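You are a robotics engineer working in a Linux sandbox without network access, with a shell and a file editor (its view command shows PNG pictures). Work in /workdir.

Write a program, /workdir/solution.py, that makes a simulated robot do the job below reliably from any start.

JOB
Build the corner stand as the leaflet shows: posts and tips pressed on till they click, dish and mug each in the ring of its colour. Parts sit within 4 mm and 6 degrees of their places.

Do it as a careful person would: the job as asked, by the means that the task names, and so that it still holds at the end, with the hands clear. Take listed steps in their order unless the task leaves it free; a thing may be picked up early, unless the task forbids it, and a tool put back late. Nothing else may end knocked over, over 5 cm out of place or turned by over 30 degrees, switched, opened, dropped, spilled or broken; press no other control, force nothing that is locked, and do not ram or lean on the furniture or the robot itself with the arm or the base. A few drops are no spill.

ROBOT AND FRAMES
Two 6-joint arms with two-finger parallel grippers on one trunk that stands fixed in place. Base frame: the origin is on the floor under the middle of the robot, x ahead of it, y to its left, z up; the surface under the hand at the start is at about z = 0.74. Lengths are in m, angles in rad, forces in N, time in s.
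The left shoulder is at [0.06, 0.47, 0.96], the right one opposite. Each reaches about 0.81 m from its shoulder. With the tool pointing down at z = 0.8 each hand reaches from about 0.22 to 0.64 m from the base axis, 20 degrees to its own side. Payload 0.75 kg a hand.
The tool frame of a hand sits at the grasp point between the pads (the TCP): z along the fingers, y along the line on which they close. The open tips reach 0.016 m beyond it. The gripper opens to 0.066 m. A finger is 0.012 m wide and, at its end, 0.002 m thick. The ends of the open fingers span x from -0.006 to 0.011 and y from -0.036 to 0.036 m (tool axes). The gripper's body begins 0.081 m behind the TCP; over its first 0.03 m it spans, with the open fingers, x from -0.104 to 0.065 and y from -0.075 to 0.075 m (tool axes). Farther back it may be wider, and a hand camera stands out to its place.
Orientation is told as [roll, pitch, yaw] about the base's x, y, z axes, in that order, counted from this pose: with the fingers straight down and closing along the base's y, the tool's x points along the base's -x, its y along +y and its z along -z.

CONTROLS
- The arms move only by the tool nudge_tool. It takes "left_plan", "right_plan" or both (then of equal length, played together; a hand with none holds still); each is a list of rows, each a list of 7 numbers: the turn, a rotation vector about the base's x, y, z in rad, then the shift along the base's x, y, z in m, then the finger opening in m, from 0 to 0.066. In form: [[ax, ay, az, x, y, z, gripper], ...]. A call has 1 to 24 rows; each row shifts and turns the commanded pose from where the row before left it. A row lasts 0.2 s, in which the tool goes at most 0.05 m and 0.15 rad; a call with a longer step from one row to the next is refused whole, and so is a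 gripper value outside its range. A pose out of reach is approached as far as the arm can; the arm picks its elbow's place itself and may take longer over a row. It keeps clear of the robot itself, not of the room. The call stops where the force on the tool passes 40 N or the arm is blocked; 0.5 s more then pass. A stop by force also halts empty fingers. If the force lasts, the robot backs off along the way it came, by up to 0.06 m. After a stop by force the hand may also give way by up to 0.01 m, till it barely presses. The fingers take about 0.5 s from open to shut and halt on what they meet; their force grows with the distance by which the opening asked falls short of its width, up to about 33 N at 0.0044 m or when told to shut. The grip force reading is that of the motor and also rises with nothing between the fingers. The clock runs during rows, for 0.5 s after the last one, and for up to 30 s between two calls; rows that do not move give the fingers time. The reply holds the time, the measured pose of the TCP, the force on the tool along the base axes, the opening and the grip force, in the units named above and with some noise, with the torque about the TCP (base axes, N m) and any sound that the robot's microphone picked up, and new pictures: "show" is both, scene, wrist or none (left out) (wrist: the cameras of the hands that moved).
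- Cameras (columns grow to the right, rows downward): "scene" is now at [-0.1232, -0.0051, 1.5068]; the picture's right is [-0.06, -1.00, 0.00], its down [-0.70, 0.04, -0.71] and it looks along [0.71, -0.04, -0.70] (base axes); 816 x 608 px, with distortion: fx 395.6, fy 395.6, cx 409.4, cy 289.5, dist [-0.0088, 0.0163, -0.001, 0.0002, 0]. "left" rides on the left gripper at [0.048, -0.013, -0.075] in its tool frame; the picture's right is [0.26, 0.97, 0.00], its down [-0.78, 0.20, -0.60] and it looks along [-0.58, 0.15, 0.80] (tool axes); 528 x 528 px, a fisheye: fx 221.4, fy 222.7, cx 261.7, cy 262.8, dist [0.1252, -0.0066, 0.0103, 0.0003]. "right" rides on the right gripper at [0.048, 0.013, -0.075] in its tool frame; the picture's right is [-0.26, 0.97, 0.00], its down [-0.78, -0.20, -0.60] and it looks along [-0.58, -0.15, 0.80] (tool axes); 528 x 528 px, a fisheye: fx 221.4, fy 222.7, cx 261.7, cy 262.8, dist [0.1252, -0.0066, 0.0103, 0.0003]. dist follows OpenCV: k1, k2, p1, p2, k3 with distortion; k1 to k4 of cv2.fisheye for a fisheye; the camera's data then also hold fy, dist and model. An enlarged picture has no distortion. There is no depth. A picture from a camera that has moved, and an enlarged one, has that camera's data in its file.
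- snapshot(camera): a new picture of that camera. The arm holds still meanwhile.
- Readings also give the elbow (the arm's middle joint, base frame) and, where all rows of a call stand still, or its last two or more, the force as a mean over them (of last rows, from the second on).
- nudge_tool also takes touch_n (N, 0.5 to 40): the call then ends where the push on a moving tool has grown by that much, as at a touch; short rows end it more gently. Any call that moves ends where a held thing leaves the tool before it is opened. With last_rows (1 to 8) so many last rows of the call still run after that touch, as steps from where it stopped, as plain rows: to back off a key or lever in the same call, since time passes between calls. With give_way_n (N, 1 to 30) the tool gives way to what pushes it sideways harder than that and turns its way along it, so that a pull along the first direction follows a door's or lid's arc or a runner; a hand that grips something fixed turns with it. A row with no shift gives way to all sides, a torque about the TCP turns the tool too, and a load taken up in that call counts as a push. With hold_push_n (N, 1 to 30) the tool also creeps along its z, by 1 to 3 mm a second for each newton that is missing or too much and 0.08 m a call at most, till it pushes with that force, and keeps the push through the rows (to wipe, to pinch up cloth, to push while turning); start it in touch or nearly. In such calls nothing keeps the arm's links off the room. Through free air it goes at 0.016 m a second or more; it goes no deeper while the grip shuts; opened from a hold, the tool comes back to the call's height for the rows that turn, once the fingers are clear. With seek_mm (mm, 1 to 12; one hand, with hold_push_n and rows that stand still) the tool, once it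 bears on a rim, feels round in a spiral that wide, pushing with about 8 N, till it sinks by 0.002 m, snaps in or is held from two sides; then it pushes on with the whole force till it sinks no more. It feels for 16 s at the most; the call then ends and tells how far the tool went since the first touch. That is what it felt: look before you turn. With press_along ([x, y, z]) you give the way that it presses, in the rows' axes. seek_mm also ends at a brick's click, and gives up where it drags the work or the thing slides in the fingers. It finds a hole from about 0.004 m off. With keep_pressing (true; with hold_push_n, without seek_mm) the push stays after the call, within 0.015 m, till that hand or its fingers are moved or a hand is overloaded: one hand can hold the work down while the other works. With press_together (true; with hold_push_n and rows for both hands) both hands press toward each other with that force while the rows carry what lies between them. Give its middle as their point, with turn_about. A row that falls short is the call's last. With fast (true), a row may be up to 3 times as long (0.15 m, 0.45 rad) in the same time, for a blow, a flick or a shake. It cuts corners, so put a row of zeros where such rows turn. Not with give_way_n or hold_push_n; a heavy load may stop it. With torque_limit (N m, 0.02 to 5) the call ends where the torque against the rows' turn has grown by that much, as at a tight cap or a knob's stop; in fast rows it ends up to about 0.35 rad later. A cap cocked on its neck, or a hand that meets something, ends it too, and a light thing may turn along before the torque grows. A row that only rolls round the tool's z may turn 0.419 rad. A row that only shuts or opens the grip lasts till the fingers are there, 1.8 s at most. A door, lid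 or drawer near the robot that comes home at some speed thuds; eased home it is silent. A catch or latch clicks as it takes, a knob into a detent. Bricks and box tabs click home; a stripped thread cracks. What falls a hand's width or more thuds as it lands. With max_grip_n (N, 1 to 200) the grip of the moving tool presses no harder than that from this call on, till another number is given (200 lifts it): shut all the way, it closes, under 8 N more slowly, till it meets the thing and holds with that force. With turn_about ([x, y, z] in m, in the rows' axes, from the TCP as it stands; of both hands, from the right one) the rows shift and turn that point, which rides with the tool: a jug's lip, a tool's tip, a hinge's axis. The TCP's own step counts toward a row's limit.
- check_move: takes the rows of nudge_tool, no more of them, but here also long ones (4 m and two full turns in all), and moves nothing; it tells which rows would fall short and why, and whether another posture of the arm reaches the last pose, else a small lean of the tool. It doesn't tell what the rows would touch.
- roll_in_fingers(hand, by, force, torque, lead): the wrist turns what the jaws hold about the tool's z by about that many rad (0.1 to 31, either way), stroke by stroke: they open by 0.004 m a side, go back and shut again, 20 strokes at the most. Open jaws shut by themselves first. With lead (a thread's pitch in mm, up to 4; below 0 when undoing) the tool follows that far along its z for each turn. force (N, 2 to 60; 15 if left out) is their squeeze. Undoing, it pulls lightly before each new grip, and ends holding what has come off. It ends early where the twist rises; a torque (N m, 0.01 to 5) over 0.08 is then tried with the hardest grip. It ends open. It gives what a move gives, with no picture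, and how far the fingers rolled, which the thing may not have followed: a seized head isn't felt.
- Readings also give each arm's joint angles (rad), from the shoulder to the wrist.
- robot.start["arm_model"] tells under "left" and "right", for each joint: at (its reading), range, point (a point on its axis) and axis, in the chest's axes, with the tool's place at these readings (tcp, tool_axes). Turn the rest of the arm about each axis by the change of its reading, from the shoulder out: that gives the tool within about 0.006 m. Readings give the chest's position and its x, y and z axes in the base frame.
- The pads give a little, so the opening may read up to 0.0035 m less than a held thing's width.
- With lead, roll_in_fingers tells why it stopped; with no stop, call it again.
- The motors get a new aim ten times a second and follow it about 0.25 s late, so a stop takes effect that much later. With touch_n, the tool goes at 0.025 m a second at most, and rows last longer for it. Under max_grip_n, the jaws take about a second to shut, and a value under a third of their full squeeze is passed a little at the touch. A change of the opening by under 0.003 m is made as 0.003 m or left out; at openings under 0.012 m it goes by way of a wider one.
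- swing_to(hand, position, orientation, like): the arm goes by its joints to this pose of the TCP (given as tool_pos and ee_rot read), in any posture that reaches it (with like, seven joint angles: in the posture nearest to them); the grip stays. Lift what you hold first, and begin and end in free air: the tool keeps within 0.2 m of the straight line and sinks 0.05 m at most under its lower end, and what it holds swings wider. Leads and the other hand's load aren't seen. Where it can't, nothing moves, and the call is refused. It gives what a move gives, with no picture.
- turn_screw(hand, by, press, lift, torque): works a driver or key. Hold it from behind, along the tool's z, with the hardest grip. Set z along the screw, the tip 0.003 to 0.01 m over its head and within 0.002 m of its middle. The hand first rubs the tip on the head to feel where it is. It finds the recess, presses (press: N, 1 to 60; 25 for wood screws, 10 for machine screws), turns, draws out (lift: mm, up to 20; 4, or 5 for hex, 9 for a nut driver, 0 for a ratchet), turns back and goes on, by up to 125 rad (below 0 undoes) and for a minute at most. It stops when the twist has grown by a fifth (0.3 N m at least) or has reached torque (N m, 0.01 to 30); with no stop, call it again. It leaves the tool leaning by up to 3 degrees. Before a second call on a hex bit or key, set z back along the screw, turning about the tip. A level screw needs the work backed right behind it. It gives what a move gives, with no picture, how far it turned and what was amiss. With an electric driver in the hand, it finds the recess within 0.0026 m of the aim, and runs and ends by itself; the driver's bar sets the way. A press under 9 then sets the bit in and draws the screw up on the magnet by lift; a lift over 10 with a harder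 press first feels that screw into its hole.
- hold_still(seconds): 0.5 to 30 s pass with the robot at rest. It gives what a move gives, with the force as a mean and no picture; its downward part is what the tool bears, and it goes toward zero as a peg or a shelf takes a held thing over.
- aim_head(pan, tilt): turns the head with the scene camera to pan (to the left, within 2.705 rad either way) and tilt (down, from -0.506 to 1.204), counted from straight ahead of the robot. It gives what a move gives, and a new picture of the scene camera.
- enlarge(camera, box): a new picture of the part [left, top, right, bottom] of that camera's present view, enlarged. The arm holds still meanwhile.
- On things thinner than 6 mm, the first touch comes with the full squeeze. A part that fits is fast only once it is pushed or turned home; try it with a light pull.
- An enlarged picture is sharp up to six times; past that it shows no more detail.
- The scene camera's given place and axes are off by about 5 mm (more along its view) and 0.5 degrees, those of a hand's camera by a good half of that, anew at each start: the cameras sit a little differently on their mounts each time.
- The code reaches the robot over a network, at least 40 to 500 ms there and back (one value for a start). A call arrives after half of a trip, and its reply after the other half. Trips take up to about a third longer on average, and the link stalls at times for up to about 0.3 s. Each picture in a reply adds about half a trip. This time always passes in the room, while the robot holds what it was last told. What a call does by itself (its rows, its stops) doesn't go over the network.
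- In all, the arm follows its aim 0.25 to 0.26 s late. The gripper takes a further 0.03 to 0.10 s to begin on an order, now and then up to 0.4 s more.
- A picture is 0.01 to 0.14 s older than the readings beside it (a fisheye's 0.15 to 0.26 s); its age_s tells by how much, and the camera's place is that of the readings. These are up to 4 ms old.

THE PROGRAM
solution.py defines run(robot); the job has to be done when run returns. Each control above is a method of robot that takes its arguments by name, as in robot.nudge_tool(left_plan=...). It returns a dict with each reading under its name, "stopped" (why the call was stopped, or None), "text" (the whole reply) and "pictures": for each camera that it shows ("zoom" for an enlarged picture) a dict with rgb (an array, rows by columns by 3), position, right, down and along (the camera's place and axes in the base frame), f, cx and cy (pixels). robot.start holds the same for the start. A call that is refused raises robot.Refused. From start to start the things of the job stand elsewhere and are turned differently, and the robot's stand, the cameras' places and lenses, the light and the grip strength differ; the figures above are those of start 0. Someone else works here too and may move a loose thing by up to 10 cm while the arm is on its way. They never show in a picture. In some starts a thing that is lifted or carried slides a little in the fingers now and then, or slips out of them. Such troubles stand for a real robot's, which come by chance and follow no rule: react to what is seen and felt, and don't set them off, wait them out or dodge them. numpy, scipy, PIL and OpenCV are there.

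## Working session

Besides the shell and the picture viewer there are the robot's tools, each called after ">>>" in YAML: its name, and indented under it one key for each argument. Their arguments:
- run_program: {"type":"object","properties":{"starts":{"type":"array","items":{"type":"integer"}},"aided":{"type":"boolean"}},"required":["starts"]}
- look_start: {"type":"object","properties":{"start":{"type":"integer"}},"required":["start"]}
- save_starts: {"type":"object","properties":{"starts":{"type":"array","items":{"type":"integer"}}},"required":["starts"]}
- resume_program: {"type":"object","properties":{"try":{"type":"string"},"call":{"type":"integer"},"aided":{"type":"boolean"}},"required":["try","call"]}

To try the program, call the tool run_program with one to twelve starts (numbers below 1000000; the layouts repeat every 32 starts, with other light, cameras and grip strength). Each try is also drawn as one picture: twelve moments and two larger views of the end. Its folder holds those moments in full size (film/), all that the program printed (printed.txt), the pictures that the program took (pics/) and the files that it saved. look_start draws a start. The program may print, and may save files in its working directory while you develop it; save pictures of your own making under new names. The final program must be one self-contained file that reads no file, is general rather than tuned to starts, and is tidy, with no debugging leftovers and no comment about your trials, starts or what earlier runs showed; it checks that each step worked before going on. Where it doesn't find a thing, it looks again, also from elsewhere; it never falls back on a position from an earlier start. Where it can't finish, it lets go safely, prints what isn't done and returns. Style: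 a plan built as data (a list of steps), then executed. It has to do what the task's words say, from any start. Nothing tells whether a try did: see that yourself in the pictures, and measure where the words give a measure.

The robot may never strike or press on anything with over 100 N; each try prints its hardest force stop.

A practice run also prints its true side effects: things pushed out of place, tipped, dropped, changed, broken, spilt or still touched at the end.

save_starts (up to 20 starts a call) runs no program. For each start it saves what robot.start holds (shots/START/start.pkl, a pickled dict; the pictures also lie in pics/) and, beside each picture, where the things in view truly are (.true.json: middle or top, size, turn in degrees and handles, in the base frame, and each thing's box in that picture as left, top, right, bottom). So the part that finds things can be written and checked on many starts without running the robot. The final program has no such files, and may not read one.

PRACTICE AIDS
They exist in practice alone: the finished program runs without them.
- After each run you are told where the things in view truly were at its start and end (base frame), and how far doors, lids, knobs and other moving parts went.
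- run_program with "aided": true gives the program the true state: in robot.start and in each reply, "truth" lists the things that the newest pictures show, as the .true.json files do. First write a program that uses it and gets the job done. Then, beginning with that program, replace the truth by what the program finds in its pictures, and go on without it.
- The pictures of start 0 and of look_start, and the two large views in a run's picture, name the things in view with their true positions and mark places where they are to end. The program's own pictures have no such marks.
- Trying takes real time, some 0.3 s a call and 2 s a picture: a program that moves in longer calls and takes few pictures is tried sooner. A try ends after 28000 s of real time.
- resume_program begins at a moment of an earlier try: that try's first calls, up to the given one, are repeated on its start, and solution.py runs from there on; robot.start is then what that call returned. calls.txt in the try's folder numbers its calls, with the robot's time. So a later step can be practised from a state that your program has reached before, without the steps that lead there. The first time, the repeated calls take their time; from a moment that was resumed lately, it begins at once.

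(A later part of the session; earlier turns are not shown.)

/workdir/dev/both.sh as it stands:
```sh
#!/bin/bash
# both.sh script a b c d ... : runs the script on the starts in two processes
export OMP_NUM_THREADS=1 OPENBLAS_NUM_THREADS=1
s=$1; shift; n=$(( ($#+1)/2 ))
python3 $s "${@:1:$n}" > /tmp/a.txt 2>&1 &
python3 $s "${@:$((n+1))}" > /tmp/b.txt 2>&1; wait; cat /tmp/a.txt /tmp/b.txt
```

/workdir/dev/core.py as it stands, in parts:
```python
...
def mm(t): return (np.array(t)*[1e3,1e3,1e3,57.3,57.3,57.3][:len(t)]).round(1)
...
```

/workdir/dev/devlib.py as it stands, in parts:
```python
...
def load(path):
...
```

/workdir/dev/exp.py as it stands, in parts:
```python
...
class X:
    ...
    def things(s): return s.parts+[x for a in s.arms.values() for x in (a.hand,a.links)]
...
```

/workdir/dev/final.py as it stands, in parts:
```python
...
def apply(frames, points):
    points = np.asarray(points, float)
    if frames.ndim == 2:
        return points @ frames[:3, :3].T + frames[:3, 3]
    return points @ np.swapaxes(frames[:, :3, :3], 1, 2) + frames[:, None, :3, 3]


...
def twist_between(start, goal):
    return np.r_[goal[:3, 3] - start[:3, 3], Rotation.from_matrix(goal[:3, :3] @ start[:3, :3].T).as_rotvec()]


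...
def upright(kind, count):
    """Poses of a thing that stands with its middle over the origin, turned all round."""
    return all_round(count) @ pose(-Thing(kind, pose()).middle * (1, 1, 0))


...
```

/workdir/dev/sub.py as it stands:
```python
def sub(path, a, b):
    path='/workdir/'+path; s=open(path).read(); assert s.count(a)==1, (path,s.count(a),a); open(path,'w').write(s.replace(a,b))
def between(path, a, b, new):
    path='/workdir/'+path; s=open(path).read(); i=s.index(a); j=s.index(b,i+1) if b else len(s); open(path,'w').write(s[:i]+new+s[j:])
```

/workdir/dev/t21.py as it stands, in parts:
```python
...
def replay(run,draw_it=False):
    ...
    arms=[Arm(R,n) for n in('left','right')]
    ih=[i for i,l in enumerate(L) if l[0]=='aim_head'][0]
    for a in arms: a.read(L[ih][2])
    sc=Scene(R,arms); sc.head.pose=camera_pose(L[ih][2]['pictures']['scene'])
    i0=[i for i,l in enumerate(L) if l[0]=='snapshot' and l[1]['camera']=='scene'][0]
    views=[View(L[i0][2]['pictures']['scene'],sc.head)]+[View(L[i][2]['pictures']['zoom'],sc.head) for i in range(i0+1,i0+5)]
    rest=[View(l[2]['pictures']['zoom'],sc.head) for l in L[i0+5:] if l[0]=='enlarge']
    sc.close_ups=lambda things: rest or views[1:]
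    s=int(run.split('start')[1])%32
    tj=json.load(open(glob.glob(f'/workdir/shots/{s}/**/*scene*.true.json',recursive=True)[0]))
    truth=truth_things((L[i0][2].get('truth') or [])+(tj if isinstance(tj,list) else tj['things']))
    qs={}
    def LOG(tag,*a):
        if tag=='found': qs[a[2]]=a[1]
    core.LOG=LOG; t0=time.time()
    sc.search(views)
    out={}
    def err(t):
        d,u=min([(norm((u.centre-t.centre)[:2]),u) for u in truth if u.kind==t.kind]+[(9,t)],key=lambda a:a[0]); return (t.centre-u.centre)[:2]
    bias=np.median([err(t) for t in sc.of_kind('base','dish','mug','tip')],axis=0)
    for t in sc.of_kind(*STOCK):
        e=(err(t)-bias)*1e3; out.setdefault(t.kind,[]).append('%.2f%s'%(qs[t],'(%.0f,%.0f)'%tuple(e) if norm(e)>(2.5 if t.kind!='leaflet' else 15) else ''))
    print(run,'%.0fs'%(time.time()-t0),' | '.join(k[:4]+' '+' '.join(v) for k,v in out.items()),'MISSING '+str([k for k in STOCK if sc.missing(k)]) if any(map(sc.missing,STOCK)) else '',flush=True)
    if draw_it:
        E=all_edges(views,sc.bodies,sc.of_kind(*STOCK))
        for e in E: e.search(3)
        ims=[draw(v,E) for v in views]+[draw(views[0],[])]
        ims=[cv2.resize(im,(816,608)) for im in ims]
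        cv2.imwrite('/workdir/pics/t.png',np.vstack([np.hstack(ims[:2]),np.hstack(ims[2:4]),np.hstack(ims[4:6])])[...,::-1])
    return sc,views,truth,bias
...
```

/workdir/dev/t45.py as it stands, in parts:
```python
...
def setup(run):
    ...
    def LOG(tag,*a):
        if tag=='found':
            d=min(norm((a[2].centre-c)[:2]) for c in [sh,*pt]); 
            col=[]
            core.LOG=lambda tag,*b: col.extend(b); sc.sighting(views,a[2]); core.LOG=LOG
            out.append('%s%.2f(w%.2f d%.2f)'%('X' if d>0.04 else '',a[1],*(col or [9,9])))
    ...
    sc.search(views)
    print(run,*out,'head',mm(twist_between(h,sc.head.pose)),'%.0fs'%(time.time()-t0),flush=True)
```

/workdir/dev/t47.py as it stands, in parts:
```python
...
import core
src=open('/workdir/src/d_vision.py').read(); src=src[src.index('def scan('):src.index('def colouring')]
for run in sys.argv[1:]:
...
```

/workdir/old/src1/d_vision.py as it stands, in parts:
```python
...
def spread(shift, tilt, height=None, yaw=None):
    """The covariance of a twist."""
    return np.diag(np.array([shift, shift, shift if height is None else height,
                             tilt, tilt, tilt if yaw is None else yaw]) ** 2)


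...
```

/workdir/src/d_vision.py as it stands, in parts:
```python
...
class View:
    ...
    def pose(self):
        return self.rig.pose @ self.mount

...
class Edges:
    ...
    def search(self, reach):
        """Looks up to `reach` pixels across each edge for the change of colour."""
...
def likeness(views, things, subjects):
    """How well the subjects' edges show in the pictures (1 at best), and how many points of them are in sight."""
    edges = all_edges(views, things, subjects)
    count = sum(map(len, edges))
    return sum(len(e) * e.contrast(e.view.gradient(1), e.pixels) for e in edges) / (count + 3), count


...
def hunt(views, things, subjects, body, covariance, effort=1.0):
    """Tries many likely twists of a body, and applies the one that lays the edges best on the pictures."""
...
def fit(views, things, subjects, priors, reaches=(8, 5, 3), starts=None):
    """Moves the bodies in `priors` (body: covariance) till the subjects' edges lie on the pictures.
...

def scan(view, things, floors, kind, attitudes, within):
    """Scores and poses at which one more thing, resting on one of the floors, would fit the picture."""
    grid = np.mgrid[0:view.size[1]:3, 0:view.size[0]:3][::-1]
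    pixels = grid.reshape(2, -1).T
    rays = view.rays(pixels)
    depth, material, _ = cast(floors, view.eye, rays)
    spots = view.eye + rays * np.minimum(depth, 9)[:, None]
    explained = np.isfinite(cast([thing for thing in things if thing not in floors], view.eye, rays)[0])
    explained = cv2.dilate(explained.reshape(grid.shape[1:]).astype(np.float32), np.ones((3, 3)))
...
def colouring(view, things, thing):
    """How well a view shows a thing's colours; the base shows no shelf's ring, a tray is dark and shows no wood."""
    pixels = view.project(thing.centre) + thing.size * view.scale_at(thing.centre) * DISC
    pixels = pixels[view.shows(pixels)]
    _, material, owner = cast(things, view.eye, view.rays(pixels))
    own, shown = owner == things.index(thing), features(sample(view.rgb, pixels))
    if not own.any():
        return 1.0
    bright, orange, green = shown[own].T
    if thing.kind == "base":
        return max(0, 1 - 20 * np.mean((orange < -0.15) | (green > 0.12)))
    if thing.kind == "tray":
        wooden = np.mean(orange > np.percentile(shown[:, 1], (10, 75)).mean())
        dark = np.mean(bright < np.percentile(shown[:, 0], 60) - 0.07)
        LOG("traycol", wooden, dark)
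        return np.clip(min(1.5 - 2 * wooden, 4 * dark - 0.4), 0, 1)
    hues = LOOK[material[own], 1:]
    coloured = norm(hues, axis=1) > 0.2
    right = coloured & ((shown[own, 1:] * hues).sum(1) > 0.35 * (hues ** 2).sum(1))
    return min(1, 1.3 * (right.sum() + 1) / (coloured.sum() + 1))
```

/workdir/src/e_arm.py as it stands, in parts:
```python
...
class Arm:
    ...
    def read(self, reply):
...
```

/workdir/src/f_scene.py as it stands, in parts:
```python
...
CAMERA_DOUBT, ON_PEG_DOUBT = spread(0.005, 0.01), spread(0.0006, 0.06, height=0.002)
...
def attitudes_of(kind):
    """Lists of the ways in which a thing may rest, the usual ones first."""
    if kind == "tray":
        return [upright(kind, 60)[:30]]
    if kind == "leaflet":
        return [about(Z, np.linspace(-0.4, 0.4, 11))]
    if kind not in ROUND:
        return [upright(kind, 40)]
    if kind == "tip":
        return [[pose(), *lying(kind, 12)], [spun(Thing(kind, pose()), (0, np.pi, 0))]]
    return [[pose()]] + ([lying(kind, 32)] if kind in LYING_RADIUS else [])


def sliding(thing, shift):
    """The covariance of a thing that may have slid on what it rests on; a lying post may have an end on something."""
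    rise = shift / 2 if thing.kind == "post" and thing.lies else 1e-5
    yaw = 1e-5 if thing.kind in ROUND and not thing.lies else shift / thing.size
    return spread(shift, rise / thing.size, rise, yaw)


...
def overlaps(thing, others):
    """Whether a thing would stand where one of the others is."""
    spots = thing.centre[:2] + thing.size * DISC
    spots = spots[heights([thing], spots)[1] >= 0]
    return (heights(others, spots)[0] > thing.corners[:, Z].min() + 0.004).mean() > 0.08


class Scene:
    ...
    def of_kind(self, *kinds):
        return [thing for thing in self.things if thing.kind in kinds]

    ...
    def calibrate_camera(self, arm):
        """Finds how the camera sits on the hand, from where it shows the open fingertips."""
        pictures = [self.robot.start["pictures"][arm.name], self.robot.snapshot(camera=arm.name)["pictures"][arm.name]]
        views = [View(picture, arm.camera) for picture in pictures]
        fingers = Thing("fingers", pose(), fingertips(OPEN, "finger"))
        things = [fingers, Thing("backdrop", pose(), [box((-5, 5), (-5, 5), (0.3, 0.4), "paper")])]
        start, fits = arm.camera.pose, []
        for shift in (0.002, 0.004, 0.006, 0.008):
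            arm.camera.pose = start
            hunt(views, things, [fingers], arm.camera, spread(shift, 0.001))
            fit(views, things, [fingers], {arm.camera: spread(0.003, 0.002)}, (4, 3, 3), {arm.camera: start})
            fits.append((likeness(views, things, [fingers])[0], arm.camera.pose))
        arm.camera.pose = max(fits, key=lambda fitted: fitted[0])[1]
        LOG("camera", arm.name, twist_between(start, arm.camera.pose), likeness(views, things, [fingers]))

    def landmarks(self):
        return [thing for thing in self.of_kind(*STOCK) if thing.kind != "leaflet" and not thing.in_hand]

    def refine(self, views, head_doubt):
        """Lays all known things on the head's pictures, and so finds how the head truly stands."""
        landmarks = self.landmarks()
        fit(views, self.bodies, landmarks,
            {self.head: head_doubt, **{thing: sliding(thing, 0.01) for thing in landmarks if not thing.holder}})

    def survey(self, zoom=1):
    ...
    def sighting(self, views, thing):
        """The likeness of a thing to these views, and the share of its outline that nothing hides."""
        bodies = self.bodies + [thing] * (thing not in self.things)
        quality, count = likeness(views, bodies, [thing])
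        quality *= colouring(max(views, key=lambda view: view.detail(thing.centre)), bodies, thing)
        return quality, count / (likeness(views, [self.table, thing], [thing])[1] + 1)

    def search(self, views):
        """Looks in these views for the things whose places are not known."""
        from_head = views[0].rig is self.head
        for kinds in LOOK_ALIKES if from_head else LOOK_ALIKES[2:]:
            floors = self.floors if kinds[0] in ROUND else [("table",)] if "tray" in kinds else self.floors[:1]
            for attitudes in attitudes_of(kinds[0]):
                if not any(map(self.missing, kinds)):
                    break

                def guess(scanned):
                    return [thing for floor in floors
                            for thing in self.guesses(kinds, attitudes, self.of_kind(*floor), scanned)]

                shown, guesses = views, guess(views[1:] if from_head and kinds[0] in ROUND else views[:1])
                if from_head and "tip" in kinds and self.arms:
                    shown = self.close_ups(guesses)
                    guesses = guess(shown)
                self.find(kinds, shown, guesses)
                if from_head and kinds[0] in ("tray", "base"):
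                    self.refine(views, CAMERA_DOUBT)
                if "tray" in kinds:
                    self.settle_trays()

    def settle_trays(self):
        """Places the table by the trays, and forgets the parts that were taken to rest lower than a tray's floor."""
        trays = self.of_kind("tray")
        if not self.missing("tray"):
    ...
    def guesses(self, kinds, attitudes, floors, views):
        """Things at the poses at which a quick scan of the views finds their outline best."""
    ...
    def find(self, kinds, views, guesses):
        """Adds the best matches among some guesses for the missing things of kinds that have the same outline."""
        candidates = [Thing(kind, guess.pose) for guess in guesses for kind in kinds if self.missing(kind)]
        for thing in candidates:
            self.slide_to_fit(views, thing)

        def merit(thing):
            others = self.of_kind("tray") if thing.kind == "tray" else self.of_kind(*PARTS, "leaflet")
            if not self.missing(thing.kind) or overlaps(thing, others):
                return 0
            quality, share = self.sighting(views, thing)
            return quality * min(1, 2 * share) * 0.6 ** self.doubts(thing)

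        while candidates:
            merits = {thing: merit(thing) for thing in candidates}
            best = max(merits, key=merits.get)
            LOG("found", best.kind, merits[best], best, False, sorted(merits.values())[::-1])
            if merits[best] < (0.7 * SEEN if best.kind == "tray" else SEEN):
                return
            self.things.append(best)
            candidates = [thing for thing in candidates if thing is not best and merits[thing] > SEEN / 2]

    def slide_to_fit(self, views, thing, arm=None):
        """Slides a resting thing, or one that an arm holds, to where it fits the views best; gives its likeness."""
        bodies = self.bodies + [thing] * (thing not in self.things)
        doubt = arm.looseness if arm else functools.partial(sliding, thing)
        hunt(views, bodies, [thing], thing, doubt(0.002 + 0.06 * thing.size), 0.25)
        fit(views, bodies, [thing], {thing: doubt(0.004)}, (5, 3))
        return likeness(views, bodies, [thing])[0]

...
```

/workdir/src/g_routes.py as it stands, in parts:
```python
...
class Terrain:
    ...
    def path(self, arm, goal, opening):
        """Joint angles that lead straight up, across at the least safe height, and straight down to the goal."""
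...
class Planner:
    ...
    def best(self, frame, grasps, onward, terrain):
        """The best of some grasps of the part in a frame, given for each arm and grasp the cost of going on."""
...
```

```bash
cd /workdir; python3 - <<'E'
import sys; sys.path.insert(0,'dev')
from sub import *
sub('src/d_vision.py','''        dark = np.mean(bright < np.percentile(shown[:, 0], 60) - 0.07)
''','''        dark = np.mean(bright < np.percentile(shown[:, 0], 75) - 0.045)
''')
sub('src/d_vision.py','''def scan(view,''','''def keep_best(bodies, attempt, choices):
    """Makes an attempt with each choice, from the same poses; the bodies stay as the best-scored one has left them."""
    def put(frames):
        for body, frame in zip(bodies, frames):
            body.pose = frame

    starts, results = [body.pose for body in bodies], []
    for choice in choices:
        put(starts)
        results.append((attempt(choice), [body.pose for body in bodies]))
    LOG("tries", np.round([result[0] for result in results], 2))
    put(max(results, key=lambda result: result[0])[1])


def scan(view,''')
between('src/f_scene.py','''        start, fits = arm.camera.pose, []''','''        LOG("camera"''','''        start = arm.camera.pose

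        def attempt(shift):
            hunt(views, things, [fingers], arm.camera, spread(shift, 0.001))
            fit(views, things, [fingers], {arm.camera: spread(0.003, 0.002)}, (4, 3, 3), {arm.camera: start})
            return likeness(views, things, [fingers])[0]

        keep_best([arm.camera], attempt, (0.002, 0.004, 0.006, 0.008))
''')
sub('src/f_scene.py','''    def landmarks(self):''','''    def gauge_head(self, views):
        """Finds how far off the head's camera is along its view, by the size at which it shows the trays."""
        trays = self.of_kind("tray")

        def attempt(shift):
            self.head.pose = self.head.pose @ pose(shift * UP)
            return sum(self.slide_to_fit(views, tray) for tray in trays) - 20 * shift ** 2

        keep_best([self.head, *trays], attempt, np.linspace(-0.024, 0.024, 9))

    def landmarks(self):''')
sub('src/f_scene.py','''        return [upright(kind, 60)[:30]]
''','''        return [upright(kind, 60)[:30]] * 3
''')
sub('src/f_scene.py','''                if from_head and kinds[0] in ("tray", "base"):
                    self.refine(views, CAMERA_DOUBT)
                if "tray" in kinds:
                    self.settle_trays()
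''','''                if "tray" in kinds:
                    self.gauge_head(views)
                    self.settle_trays()
                elif from_head and "base" in kinds:
                    self.refine(views, CAMERA_DOUBT)
''')
sub('src/f_scene.py','''            self.things.append(best)
''','''            self.things.append(best)
            if best.kind == "tray":  # it tells how the head stands, so the next one is looked for anew
                return
''')
E
python3 - <<'E'
import re
s=open('/workdir/dev/t45.py').read()
s=s.replace("""    print(run,*out,'head',mm(twist_between(h,sc.head.pose))""","""    H=pickle.load(open(f'/tmp/head_{run}.pk','rb')); print(run,*out,'depth true %.1f found %.1f'%((inv(h)@H)[2,3]*1e3,(inv(h)@sc.head.pose)[2,3]*1e3)""")
open('/workdir/dev/t45.py','w').write(s)
E
time bash dev/both.sh dev/t45.py $(cd runs; ls -d 040_* 038_* 035_*)
```

```text
035_start0 0.86(w0.04 d0.45) 0.68(w0.20 d0.93) depth true -1.2 found -12.0 16s
035_start20 0.82(w0.19 d0.87) 0.59(w0.12 d0.48) depth true -4.3 found -6.0 20s
035_start24 0.80(w0.21 d0.94) 0.71(w0.06 d0.52) depth true 8.1 found 18.0 21s
035_start26 0.46(w0.13 d0.52) 0.54(w0.20 d0.93) depth true -13.8 found -30.0 18s
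035_start28 0.73(w0.07 d0.52) 0.64(w0.20 d0.95) depth true 0.3 found -12.0 22s
035_start29 0.86(w0.17 d0.95) 0.73(w0.12 d0.51) depth true -1.8 found 12.0 22s
035_start30 0.79(w0.19 d0.92) 0.53(w0.04 d0.49) depth true 1.3 found 0.0 20s
035_start31 0.79(w0.17 d0.96) 0.79(w0.03 d0.53) depth true 3.6 found 6.0 18s
038_start12 0.77(w0.09 d0.51) 0.62(w0.19 d0.94) depth true -2.2 found -6.0 19s
038_start13 0.77(w0.06 d0.52) 0.59(w0.21 d0.96) depth true -3.1 found -12.0 15s
038_start17 0.84(w0.18 d0.92) 0.71(w0.07 d0.49) depth true -5.8 found 0.0 18s
038_start2 0.75(w0.13 d0.45) 0.70(w0.20 d0.95) depth true -10.1 found -6.0 17s
038_start20 0.82(w0.19 d0.86) 0.59(w0.12 d0.49) depth true -4.2 found -0.0 15s
038_start22 0.88(w0.19 d0.96) 0.73(w0.03 d0.50) depth true 13.6 found -6.0 17s
038_start7 0.84(w0.20 d0.94) 0.66(w0.27 d0.44) depth true 1.8 found 0.0 17s
038_start9 0.84(w0.18 d0.96) 0.73(w0.05 d0.49) depth true 0.6 found 6.0 19s
040_start1019 0.86(w0.20 d0.94) 0.43(w0.39 d0.49) depth true 0.9 found 6.0 20s
040_start2019 0.56(w0.17 d0.94) 0.39(w0.25 d0.49) depth true 15.4 found 24.0 19s
040_start2022 0.86(w0.18 d0.94) 0.67(w0.04 d0.48) depth true 0.0 found 0.0 20s
040_start2027 0.72(w0.21 d0.96) 0.59(w0.03 d0.49) depth true 4.6 found 0.0 18s
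040_start2042 0.89(w0.20 d0.95) 0.69(w0.07 d0.49) depth true -4.9 found -6.0 19s
040_start2043 0.92(w0.20 d0.94) 0.67(w0.03 d0.50) depth true -2.1 found 6.0 18s
040_start2046 0.62(w0.18 d0.95) 0.69(w0.09 d0.50) depth true 12.2 found 24.0 17s
040_start2047 0.60(w0.10 d0.54) 0.62(w0.22 d0.79) depth true -9.9 found -30.0 18s
real	3m47.892s
user	6m44.754s
sys	0m1.901s
```

```bash
cd /workdir; cat > dev/t50.py <<'E'
"""how well does a joint fit find the head's depth? things start at their true places as seen through the wrong head"""
import sys,time; sys.path.insert(0,'/workdir/dev')
from t45 import *
for run in sys.argv[1:]:
    sc,views,truth=setup(run); h=sc.head.pose; H=pickle.load(open(f'/tmp/head_{run}.pk','rb')); out=[]
    parts=[t for t in truth if t.kind in PARTS]; sc.things+=parts
    sc.head.pose=H
    g=sc.guesses(('tray',),upright('tray',60)[:30],[sc.table],views[:1]); trays=[]
    for t in g[:3]:
        if len(trays)<2 and not overlaps(t,trays): sc.things.append(t); sc.slide_to_fit(views,t); trays.append(t)
    true=[t.pose for t in parts+trays]
    A=block_diag(h[:3,:3],h[:3,:3]); prior=A@spread(.004,.006,.008)@A.T
    for subj in (trays,parts,[t for t in parts if t.kind in FLAT],parts+trays):
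        for t,p in zip(parts+trays,true):
            r=h[:3,:3]@apply(inv(H),apply(p,t.middle)); c=h[:3,3]+r*(apply(p,t.middle)[2]-h[2,3])/r[2]; t.pose=pose(c-apply(p,t.middle))@p
        sc.head.pose=h
        for _ in range(2): fit(views,sc.bodies,subj,{sc.head:prior,**{t:sliding(t,.01) for t in subj}},starts={sc.head:h})
        e=np.array([(t.centre-apply(p,t.middle))[:2] for t,p in zip(parts+trays,true) if t in subj]); e-=e.mean(0)
        out.append('%5.1f (%.1f)'%((inv(H)@sc.head.pose)[2,3]*1e3,np.sqrt((e**2).sum(1).mean())*1e3))
    print(run,'%5.1f |'%((inv(H)@h)[2,3]*1e3),*out,' q trays',[round(float(likeness(views,sc.bodies,[t])[0]),2) for t in trays],flush=True)
E
time bash dev/both.sh dev/t50.py $(cd runs; ls -d 040_* 038_* 035_*)
```

```text
035_start0   1.2 |   2.0 (1.0)  -9.6 (1.3)  -6.8 (0.7) -10.3 (1.5)  q trays [0.92, 0.92]
035_start20   4.3 |  -2.9 (0.6)  -2.2 (0.9)   0.3 (0.4)  -0.7 (0.7)  q trays [0.79, 0.79]
035_start24  -8.0 |  -9.7 (0.6)  -2.2 (2.1)  -1.2 (1.3)  -1.6 (2.3)  q trays [0.89, 0.84]
035_start26  13.8 |  -4.8 (1.4) -11.7 (0.7)  -7.2 (0.5) -10.5 (0.9)  q trays [0.7, 0.67]
035_start28  -0.4 | -12.5 (1.5)  -9.8 (1.4)  -7.1 (0.8) -10.1 (1.1)  q trays [0.78, 0.8]
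035_start29   1.9 |   0.8 (1.7)  -0.5 (1.8)   1.2 (0.6)  -0.6 (1.9)  q trays [0.9, 0.75]
035_start30  -1.3 |  -4.0 (1.4)  -4.4 (2.7)  -2.1 (1.5)  -3.3 (2.8)  q trays [0.82, 0.74]
035_start31  -3.6 |  -3.6 (1.1)  -0.5 (1.3)  -0.5 (1.0)   0.7 (1.0)  q trays [0.89, 0.88]
038_start12   2.3 |  -8.8 (2.8)  -6.1 (1.1)  -3.3 (0.4)  -8.3 (1.9)  q trays [0.84, 0.85]
038_start13   3.1 |  -6.2 (2.9)  -4.4 (1.3)  -1.7 (1.0)  -4.6 (1.7)  q trays [0.9, 0.84]
038_start17   5.8 |  -9.4 (0.6)  -0.9 (1.3)  -0.5 (0.8)  -1.1 (1.0)  q trays [0.8, 0.83]
038_start2  10.2 |   1.1 (2.2)  -2.7 (1.8)  -0.2 (0.8)  -2.9 (2.4)  q trays [0.73, 0.8]
038_start20   4.2 |  -1.2 (1.1)  -3.2 (1.1)  -0.0 (0.4)  -1.3 (0.7)  q trays [0.82, 0.76]
038_start22 -13.6 | -14.5 (3.3) -10.8 (0.9)  -8.4 (0.7) -13.1 (1.8)  q trays [0.91, 0.87]
038_start7  -1.8 |  -3.4 (2.6)  -7.5 (2.3)  -5.2 (1.6)  -7.1 (2.5)  q trays [0.84, 0.76]
038_start9  -0.6 |  -7.7 (2.8)  -2.0 (1.5)  -2.6 (0.6)  -3.8 (1.6)  q trays [0.92, 0.92]
040_start1019  -0.9 |  -5.8 (2.3)  -4.6 (1.7)  -4.0 (1.2)  -4.7 (2.0)  q trays [0.87, 0.69]
040_start2019 -15.4 |  -8.5 (0.0)   1.4 (1.4)   0.1 (0.8)   2.8 (0.9)  q trays [0.8]
040_start2022  -0.0 |  -8.2 (1.7)  -0.0 (1.0)  -0.4 (0.7)   0.2 (0.7)  q trays [0.76, 0.79]
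040_start2027  -4.6 | -10.0 (1.9) -13.4 (0.9)  -9.3 (0.5) -14.3 (1.5)  q trays [0.86, 0.81]
040_start2042   4.9 |  -2.7 (1.5)  -4.0 (1.1)  -3.1 (0.9)  -4.6 (1.5)  q trays [0.91, 0.84]
040_start2043   2.1 |  -1.2 (2.2)  -1.7 (1.2)  -0.8 (0.7)  -1.7 (1.5)  q trays [0.95, 0.77]
040_start2046 -12.2 |  -4.9 (1.1)   0.6 (1.9)  -1.7 (1.1)  -0.3 (1.8)  q trays [0.9, 0.8]
040_start2047   9.9 |  -1.2 (1.9)  -6.3 (1.5)  -2.5 (1.2)  -5.9 (1.6)  q trays [0.82, 0.73]
real	2m3.496s
user	3m57.335s
sys	0m1.331s
```

```bash
cd /workdir; python3 - <<'E'
import sys; sys.path.insert(0,'dev')
from sub import *
between('src/f_scene.py','''    def gauge_head(self''','''    def landmarks(self):''','')
sub('src/f_scene.py','''                    self.gauge_head(views)
''','')
sub('src/f_scene.py','''            if best.kind == "tray":  # it tells how the head stands, so the next one is looked for anew
                return
''','')
sub('src/f_scene.py','''        return [upright(kind, 60)[:30]] * 3
''','''        return [upright(kind, 60)[:30]]
''')
sub('src/f_scene.py','''        landmarks = self.landmarks()
        fit(views, self.bodies, landmarks,
            {self.head: head_doubt, **{thing: sliding(thing, 0.01) for thing in landmarks if not thing.holder}})
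''','''        parts = [thing for thing in self.landmarks() if thing.kind != "tray"]
        fit(views, self.bodies, parts,
            {self.head: head_doubt, **{part: sliding(part, 0.01) for part in parts if not part.holder}})
        for tray in self.of_kind("tray"):
            self.slide_to_fit(views, tray)
''')
sub('src/f_scene.py','''"""Lays all known things on the head's pictures, and so finds how the head truly stands."""''','''"""Lays all known things on the head's pictures; the parts' sizes tell how the head truly stands."""''')
sub('src/d_vision.py','''        LOG("traycol", wooden, dark)
''','')
s=open('/workdir/dev/t21.py').read()
s=s.replace("""    core.LOG=LOG; t0=time.time()
    sc.search(views)
""","""    core.LOG=LOG; t0=time.time()
    sc.search(views); sc.refine(views,CAMERA_DOUBT/25)
    for t in sc.of_kind('tray'): qs[t]=qs[t]+100*round(sc.sighting(views,t)[0]*100)
""").replace("""(err(t)-bias)*1e3;""","""(err(t)-bias)*1e3*(t.kind!='tray');""").replace("""s=int(run.split('start')[1])%32""","""s=int(run.split('start')[1])%32""")
open('/workdir/dev/t21.py','w').write(s)
E
(time bash dev/both.sh dev/t21.py $(cd runs; ls -d 040_* 038_*)) 2>&1 | cut -c1-260
```

```text
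038_start12 69s tray 8400.77 8600.69 | leaf 0.74 | soap 0.93 | mug  0.92 | base 0.92 | post 0.84 0.80 0.77 0.74 0.71 0.67 | mug 0.88 | dish 0.72 | tip 0.81 0.78 0.74 
038_start13 61s tray 8500.77 9100.72 | leaf 0.93 | soap 0.99(-4,-0) | mug  0.95(-4,1) | base 0.71 | post 0.84 0.82 0.78 0.72 0.75 0.72 | mug 0.93 | dish 0.76 | tip 0.81 0.75 0.72 
038_start17 69s tray 9400.84 8300.71 | leaf 0.74 | soap 0.99 | mug  0.94 | base 0.87 | post 0.83 0.79 0.75 0.85 0.74 0.73 | mug 0.88 | dish 0.84 | tip 0.83 0.82 0.82 
038_start2 62s tray 7600.75 8300.70 | leaf 0.82 | base 0.92 | soap 0.82(-3,0) | mug  0.77(-2,2) | post 0.89 0.83 0.82 0.77 0.75 0.70 | mug 0.72 | dish 0.85 | tip 0.80 0.78 0.71 
038_start20 56s tray 9400.82 7700.64 | leaf 0.77 | base 0.86 | soap 0.84 | mug  0.84 | post 0.79 0.77 0.84 0.77 0.72 0.81 | mug 0.67 | dish 0.74 | tip 0.87 0.82 0.62 
038_start22 54s tray 9500.88 8900.75 | leaf 0.99 | soap 0.98(-2,1) | mug  0.96(-2,2) | base 0.93 | post 0.90 0.82 0.79 0.73 0.70 0.71 | mug 0.82 | dish 0.80 | tip 0.79 0.79 0.78 
038_start7 55s tray 8300.84 6100.66 | leaf 0.97 | base 0.91 | soap 0.68(-3,3) | mug  0.68(-1,5) | post 0.91 0.86 0.78 0.78 0.76 0.74 | mug 0.75(5,1) | dish 0.79 | tip 0.74 0.70 0.68 
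038_start9 54s tray 9300.84 9200.69 | leaf 0.96 | soap 0.99 | mug  0.97(1,2) | base 0.94 | post 0.83 0.79 0.76 0.72 0.73 0.71 | mug 0.78 | dish 0.87 | tip 0.76 0.74 0.60 
040_start1019 71s tray 8600.86 1600.43 | leaf 0.93 | base 0.92 | mug  0.85(-1,3) | soap 0.47(-3,2) | post 0.67 0.69 0.67 0.65 0.74 0.64 | mug 0.89 | dish 0.84 | tip 0.76 0.67 0.42(204,-150) 
040_start2019 75s tray 8800.56 4100.32 | leaf 0.82 | base 0.88 | mug  0.77(1,3) | soap 0.52(-1,3) | post 0.78 0.74 0.85 0.70 0.66 0.74 | mug 0.82 | dish 0.87 | tip 0.84 0.72 0.70 
040_start2022 72s tray 9100.86 7900.67 | leaf 0.88 | mug  0.97 | base 0.87 | soap 0.73 | post 0.77 0.73 0.69 0.72 0.67 0.59 | mug 0.86 | dish 0.90 | tip 0.73 0.68 0.62 
040_start2027 51s tray 9200.72 8400.69 | leaf 0.80 | soap 0.98 | base 0.88 | mug  0.82 | post 0.86 0.80 0.78 0.81 0.76 0.72 | mug 0.90 | dish 0.80 | tip 0.83 0.78 0.77 
040_start2042 54s tray 9300.89 8700.67 | leaf 0.94 | base 0.90 | mug  0.89 | soap 0.89 | post 0.85 0.79 0.77 0.77 0.71 0.79 | mug 0.77 | dish 0.82 | tip 0.81 0.78 0.75 
040_start2043 57s tray 9600.92 8000.67 | leaf 0.90 | soap 0.95 | mug  0.95 | base 0.94 | post 0.74 0.82 0.74 0.78 0.73 0.75 | mug 0.88 | dish 0.76 | tip 0.83 0.80 0.73 
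040_start2046 63s tray 9100.62 8100.56 | leaf 0.84 | mug  0.90(5,2) | base 0.86(2,1) | soap 0.77(4,4) | post 0.70 0.66 0.65 0.71 0.61 0.68 | mug 0.89 | dish 0.65 | tip 0.81 0.60(-4,-1) 0.37(-4,-20) 
040_start2047 57s tray 8600.60 7600.49 | leaf 0.78 | mug  0.84(-4,2) | soap 0.78(-4,1) | base 0.52 | post 0.84 0.82 0.76 0.80 0.72 0.72 | mug 0.78 | dish 0.68 | tip 0.84 0.83 0.57(-6,-3) 

real	8m21.658s
user	15m59.950s
sys	0m9.362s
```

```bash
cd /workdir; grep -v LAG runs/040_start2043/dev.log | grep -n -E "ROUTE|PRINT|STOPPED|SHORT|deliver" | cut -c1-220 | tail -50
```

```text
90:205  688    STOPPED stopped in row 1 (left hand): the force on the tool passed its limit at 44 N (the readings are from after the stop); the commanded pose is now the measured one [[-0.4, 1.0, 2.7], [0.7, -0.7, 0.3]]
91:205  688 PRINT Trouble: the left arm stopped: stopped in row 1 (left hand): the force on the tool passed its limit at 44 N (the readings are from after the stop); the commanded pose is now the measured one
93:214  704 ROUTE soap shelf on the x left cost 0.5 lean 0.20 w3 [0.414 0.43  0.745] [-0.55 -1.09  2.17  0.2   0.64  0.46]
97:229  729  deliver seat [0.513 0.21  0.845] gap 2.1 [-0.82 -0.65  0.91  0.04  1.48  0.12]
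108:254  786 ROUTE dish on the x right cost 6.7 lean 0.35 w3 [ 0.553 -0.055  0.745] [ 0.75 -0.33  0.68 -0.06  0.85  0.26]
112:268  815  deliver stop [0.288 0.085 0.74 ] gap 2.8 [ 1.24 -0.5   1.04 -0.06  0.65  0.25]
116:282  845 ROUTE dish on the x left cost 0.3 lean 0.10 w3 [0.288 0.087 0.74 ] [-0.99 -0.71  1.43 -0.08  0.76  0.94]
120:296  873  deliver seat [0.462 0.135 0.859] gap 3.5 [-0.67 -0.77  1.09  0.02  1.12 -0.04]
137:343  966 ROUTE post on the x left cost 2.6 lean 0.80 w18 [ 0.482 -0.103  0.745] [-0.93 -0.3   0.63 -0.19  0.43  0.3 ]
141:354  984  deliver seat [0.502 0.194 0.862] gap 16.4 [-0.31 -0.75  1.08 -0.8   1.34  1.85]
157:391 1075 ROUTE post on the x right cost 2.2 lean 0.90 w18 [ 0.417 -0.159  0.745] [ 1.   -0.51  1.1  -0.71  1.5   2.28]
161:407 1104  deliver seat [0.523 0.087 0.862] gap 16.4 [ 0.9  -0.52  0.71 -0.26  0.48  0.36]
185:469 1233 ROUTE post on the x right cost 2.2 lean 0.90 w18 [ 0.482 -0.159  0.745] [ 0.9  -0.39  0.85 -0.75  1.53  2.13]
189:480 1252  deliver seat [0.394 0.173 0.862] gap 16.4 [ 1.11 -0.53  0.72 -0.18  0.46  0.26]
206:522 1352 ROUTE mug shelf on the x left cost 0.3 lean 0.10 w3 [0.583 0.431 0.745] [-0.12 -0.76  1.49  0.03  0.72 -0.09]
210:540 1387  deliver seat [0.512 0.21  0.947] gap 2.1 [-0.66 -0.98  1.1   0.1   1.35 -0.84]
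221:569 1453 ROUTE tip on the x left cost 1.2 lean 0.40 w20 [ 0.29  -0.105  0.745] [-1.19 -0.41  0.86 -0.06  0.71  0.19]
227:581 1476  deliver seat [0.501 0.194 0.964] gap 17.8 [-0.58 -1.07  1.25  0.02  0.95  0.03]
255:637 1624 ROUTE tip on the x left cost 1.8 lean 0.60 w20 [ 0.356 -0.115  0.745] [-1.19 -0.35  0.81  0.43  0.57 -0.65]
261:651 1649  deliver seat [0.522 0.086 0.964] gap 17.8 [-0.55 -0.65  0.62 -0.52  1.32  1.17]
349:810 2230 PRINT Trouble: the right camera does not show the tip where expected
355:822 2286 ROUTE tip on the x left cost 3.5 lean 0.70 w20 [0.505 0.224 0.74 ] [-0.26 -0.51  1.23 -0.82  1.02 -1.03]
358:826 2302 PRINT Trouble: the left camera does not show the tip where expected
363:837 2354 ROUTE tip on the x left cost 4.7 lean 0.70 w20 [0.505 0.224 0.74 ] [-0.27 -0.59  1.42 -0.99  0.8  -1.07]
368:844 2375 PRINT Trouble: the tip is another way round
374:854 2423 ROUTE tip on the x left cost 2.6 lean 0.70 w20 [0.512 0.251 0.74 ] [-0.23 -0.6   1.41 -0.95  0.84  2.07]
377:858 2434 PRINT Trouble: the left camera does not show the tip where expected
383:870 2494 ROUTE tip on the x right cost 7.8 lean 0.30 w20 [0.429 0.013 0.74 ] [ 0.83 -0.44  0.91  0.31  0.84  2.24]
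389:882 2522  deliver stop [ 0.348 -0.083  0.745] gap 17.8 [ 0.93 -0.48  0.98  0.03  1.33 -0.13]
393:895 2552 ROUTE tip on the x left cost 1.8 lean 0.60 w20 [ 0.348 -0.081  0.745] [-1.22 -0.43  0.97  0.66  0.62 -1.12]
399:911 2584  deliver seat [0.522 0.087 0.964] gap 17.8 [-0.55 -0.65  0.63 -0.51  1.31  1.16]
405:922 2622 PRINT Trouble: the left camera does not show the things near it where expected
411:935 2694  deliver seat [0.522 0.087 0.964] gap 16.4 [-0.85 -0.78  0.87  0.48  1.05 -0.9 ]
416:946 2730 PRINT Trouble: the left camera does not show the things near it where expected
422:957 2799  deliver seat [0.522 0.087 0.964] gap 15.7 [-0.63 -0.85  0.98 -0.32  0.9   0.64]
427:968 2836 PRINT Trouble: the left camera does not show the things near it where expected
433:980 2913  deliver stop [ 0.31  -0.105  0.745] gap 15.7 [-1.05 -0.38  0.88 -0.62  0.71  1.21]
438:993 2946 ROUTE tip on the x left cost 1.8 lean 0.60 w20 [ 0.314 -0.106  0.745] [-1.3  -0.38  0.88  0.65  0.7  -1.16]
444:1006 2967  deliver seat [0.522 0.087 0.964] gap 17.8 [-0.63 -0.84  0.95 -0.32  0.92  0.63]
449:1017 2998 PRINT Trouble: the left camera does not show the things near it where expected
455:1026 3020  deliver seat [0.522 0.087 0.964] gap 17.8 [-0.84 -0.79  0.87  0.49  1.04 -0.9 ]
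461:1037 3060 PRINT Trouble: the left camera does not show the things near it where expected
466:1046 3082  deliver seat [0.522 0.087 0.964] gap 17.8 [-0.58 -0.77  0.84 -0.46  1.08  0.95]
471:1056 3125 PRINT Trouble: the left camera does not show the things near it where expected
477:1065 3155  deliver stop [0.478 0.402 0.745] gap 17.8 [-0.   -0.55  1.23 -0.39  1.35  2.56]
481:1080 3195 ROUTE tip on the x left cost 2.0 lean 0.60 w20 [0.475 0.403 0.745] [-0.   -0.56  1.25 -0.39  1.33  2.57]
487:1091 3211  deliver seat [0.522 0.087 0.964] gap 17.8 [-0.58 -0.77  0.85 -0.44  1.08  0.94]
492:1102 3243 PRINT Trouble: the left camera does not show the things near it where expected
497:1111 3268  deliver stop [ 0.35  -0.085  0.745] gap 17.8 [-1.22 -0.41  0.93  0.64  0.64 -1.09]
501:1133 3316 PRINT Not done: tip on the mug shelf, tip on the mug shelf, mug on the mug shelf
```

```bash
cd /workdir; python3 dev/t21.py 040_start1019 | cut -c1-200; python3 -c "
import cv2
im=cv2.imread('/workdir/pics/t.png'); cv2.imwrite('/workdir/pics/t.png',im[608:1216+608,:][0:1216])"
```

```text
040_start1019 56s tray 8600.86 1600.43 | leaf 0.93 | base 0.92 | mug  0.85(-1,3) | soap 0.47(-3,2) | post 0.67 0.69 0.67 0.65 0.74 0.64 | mug 0.89 | dish 0.84 | tip 0.76 0.67 0.42(204,-150) 
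```

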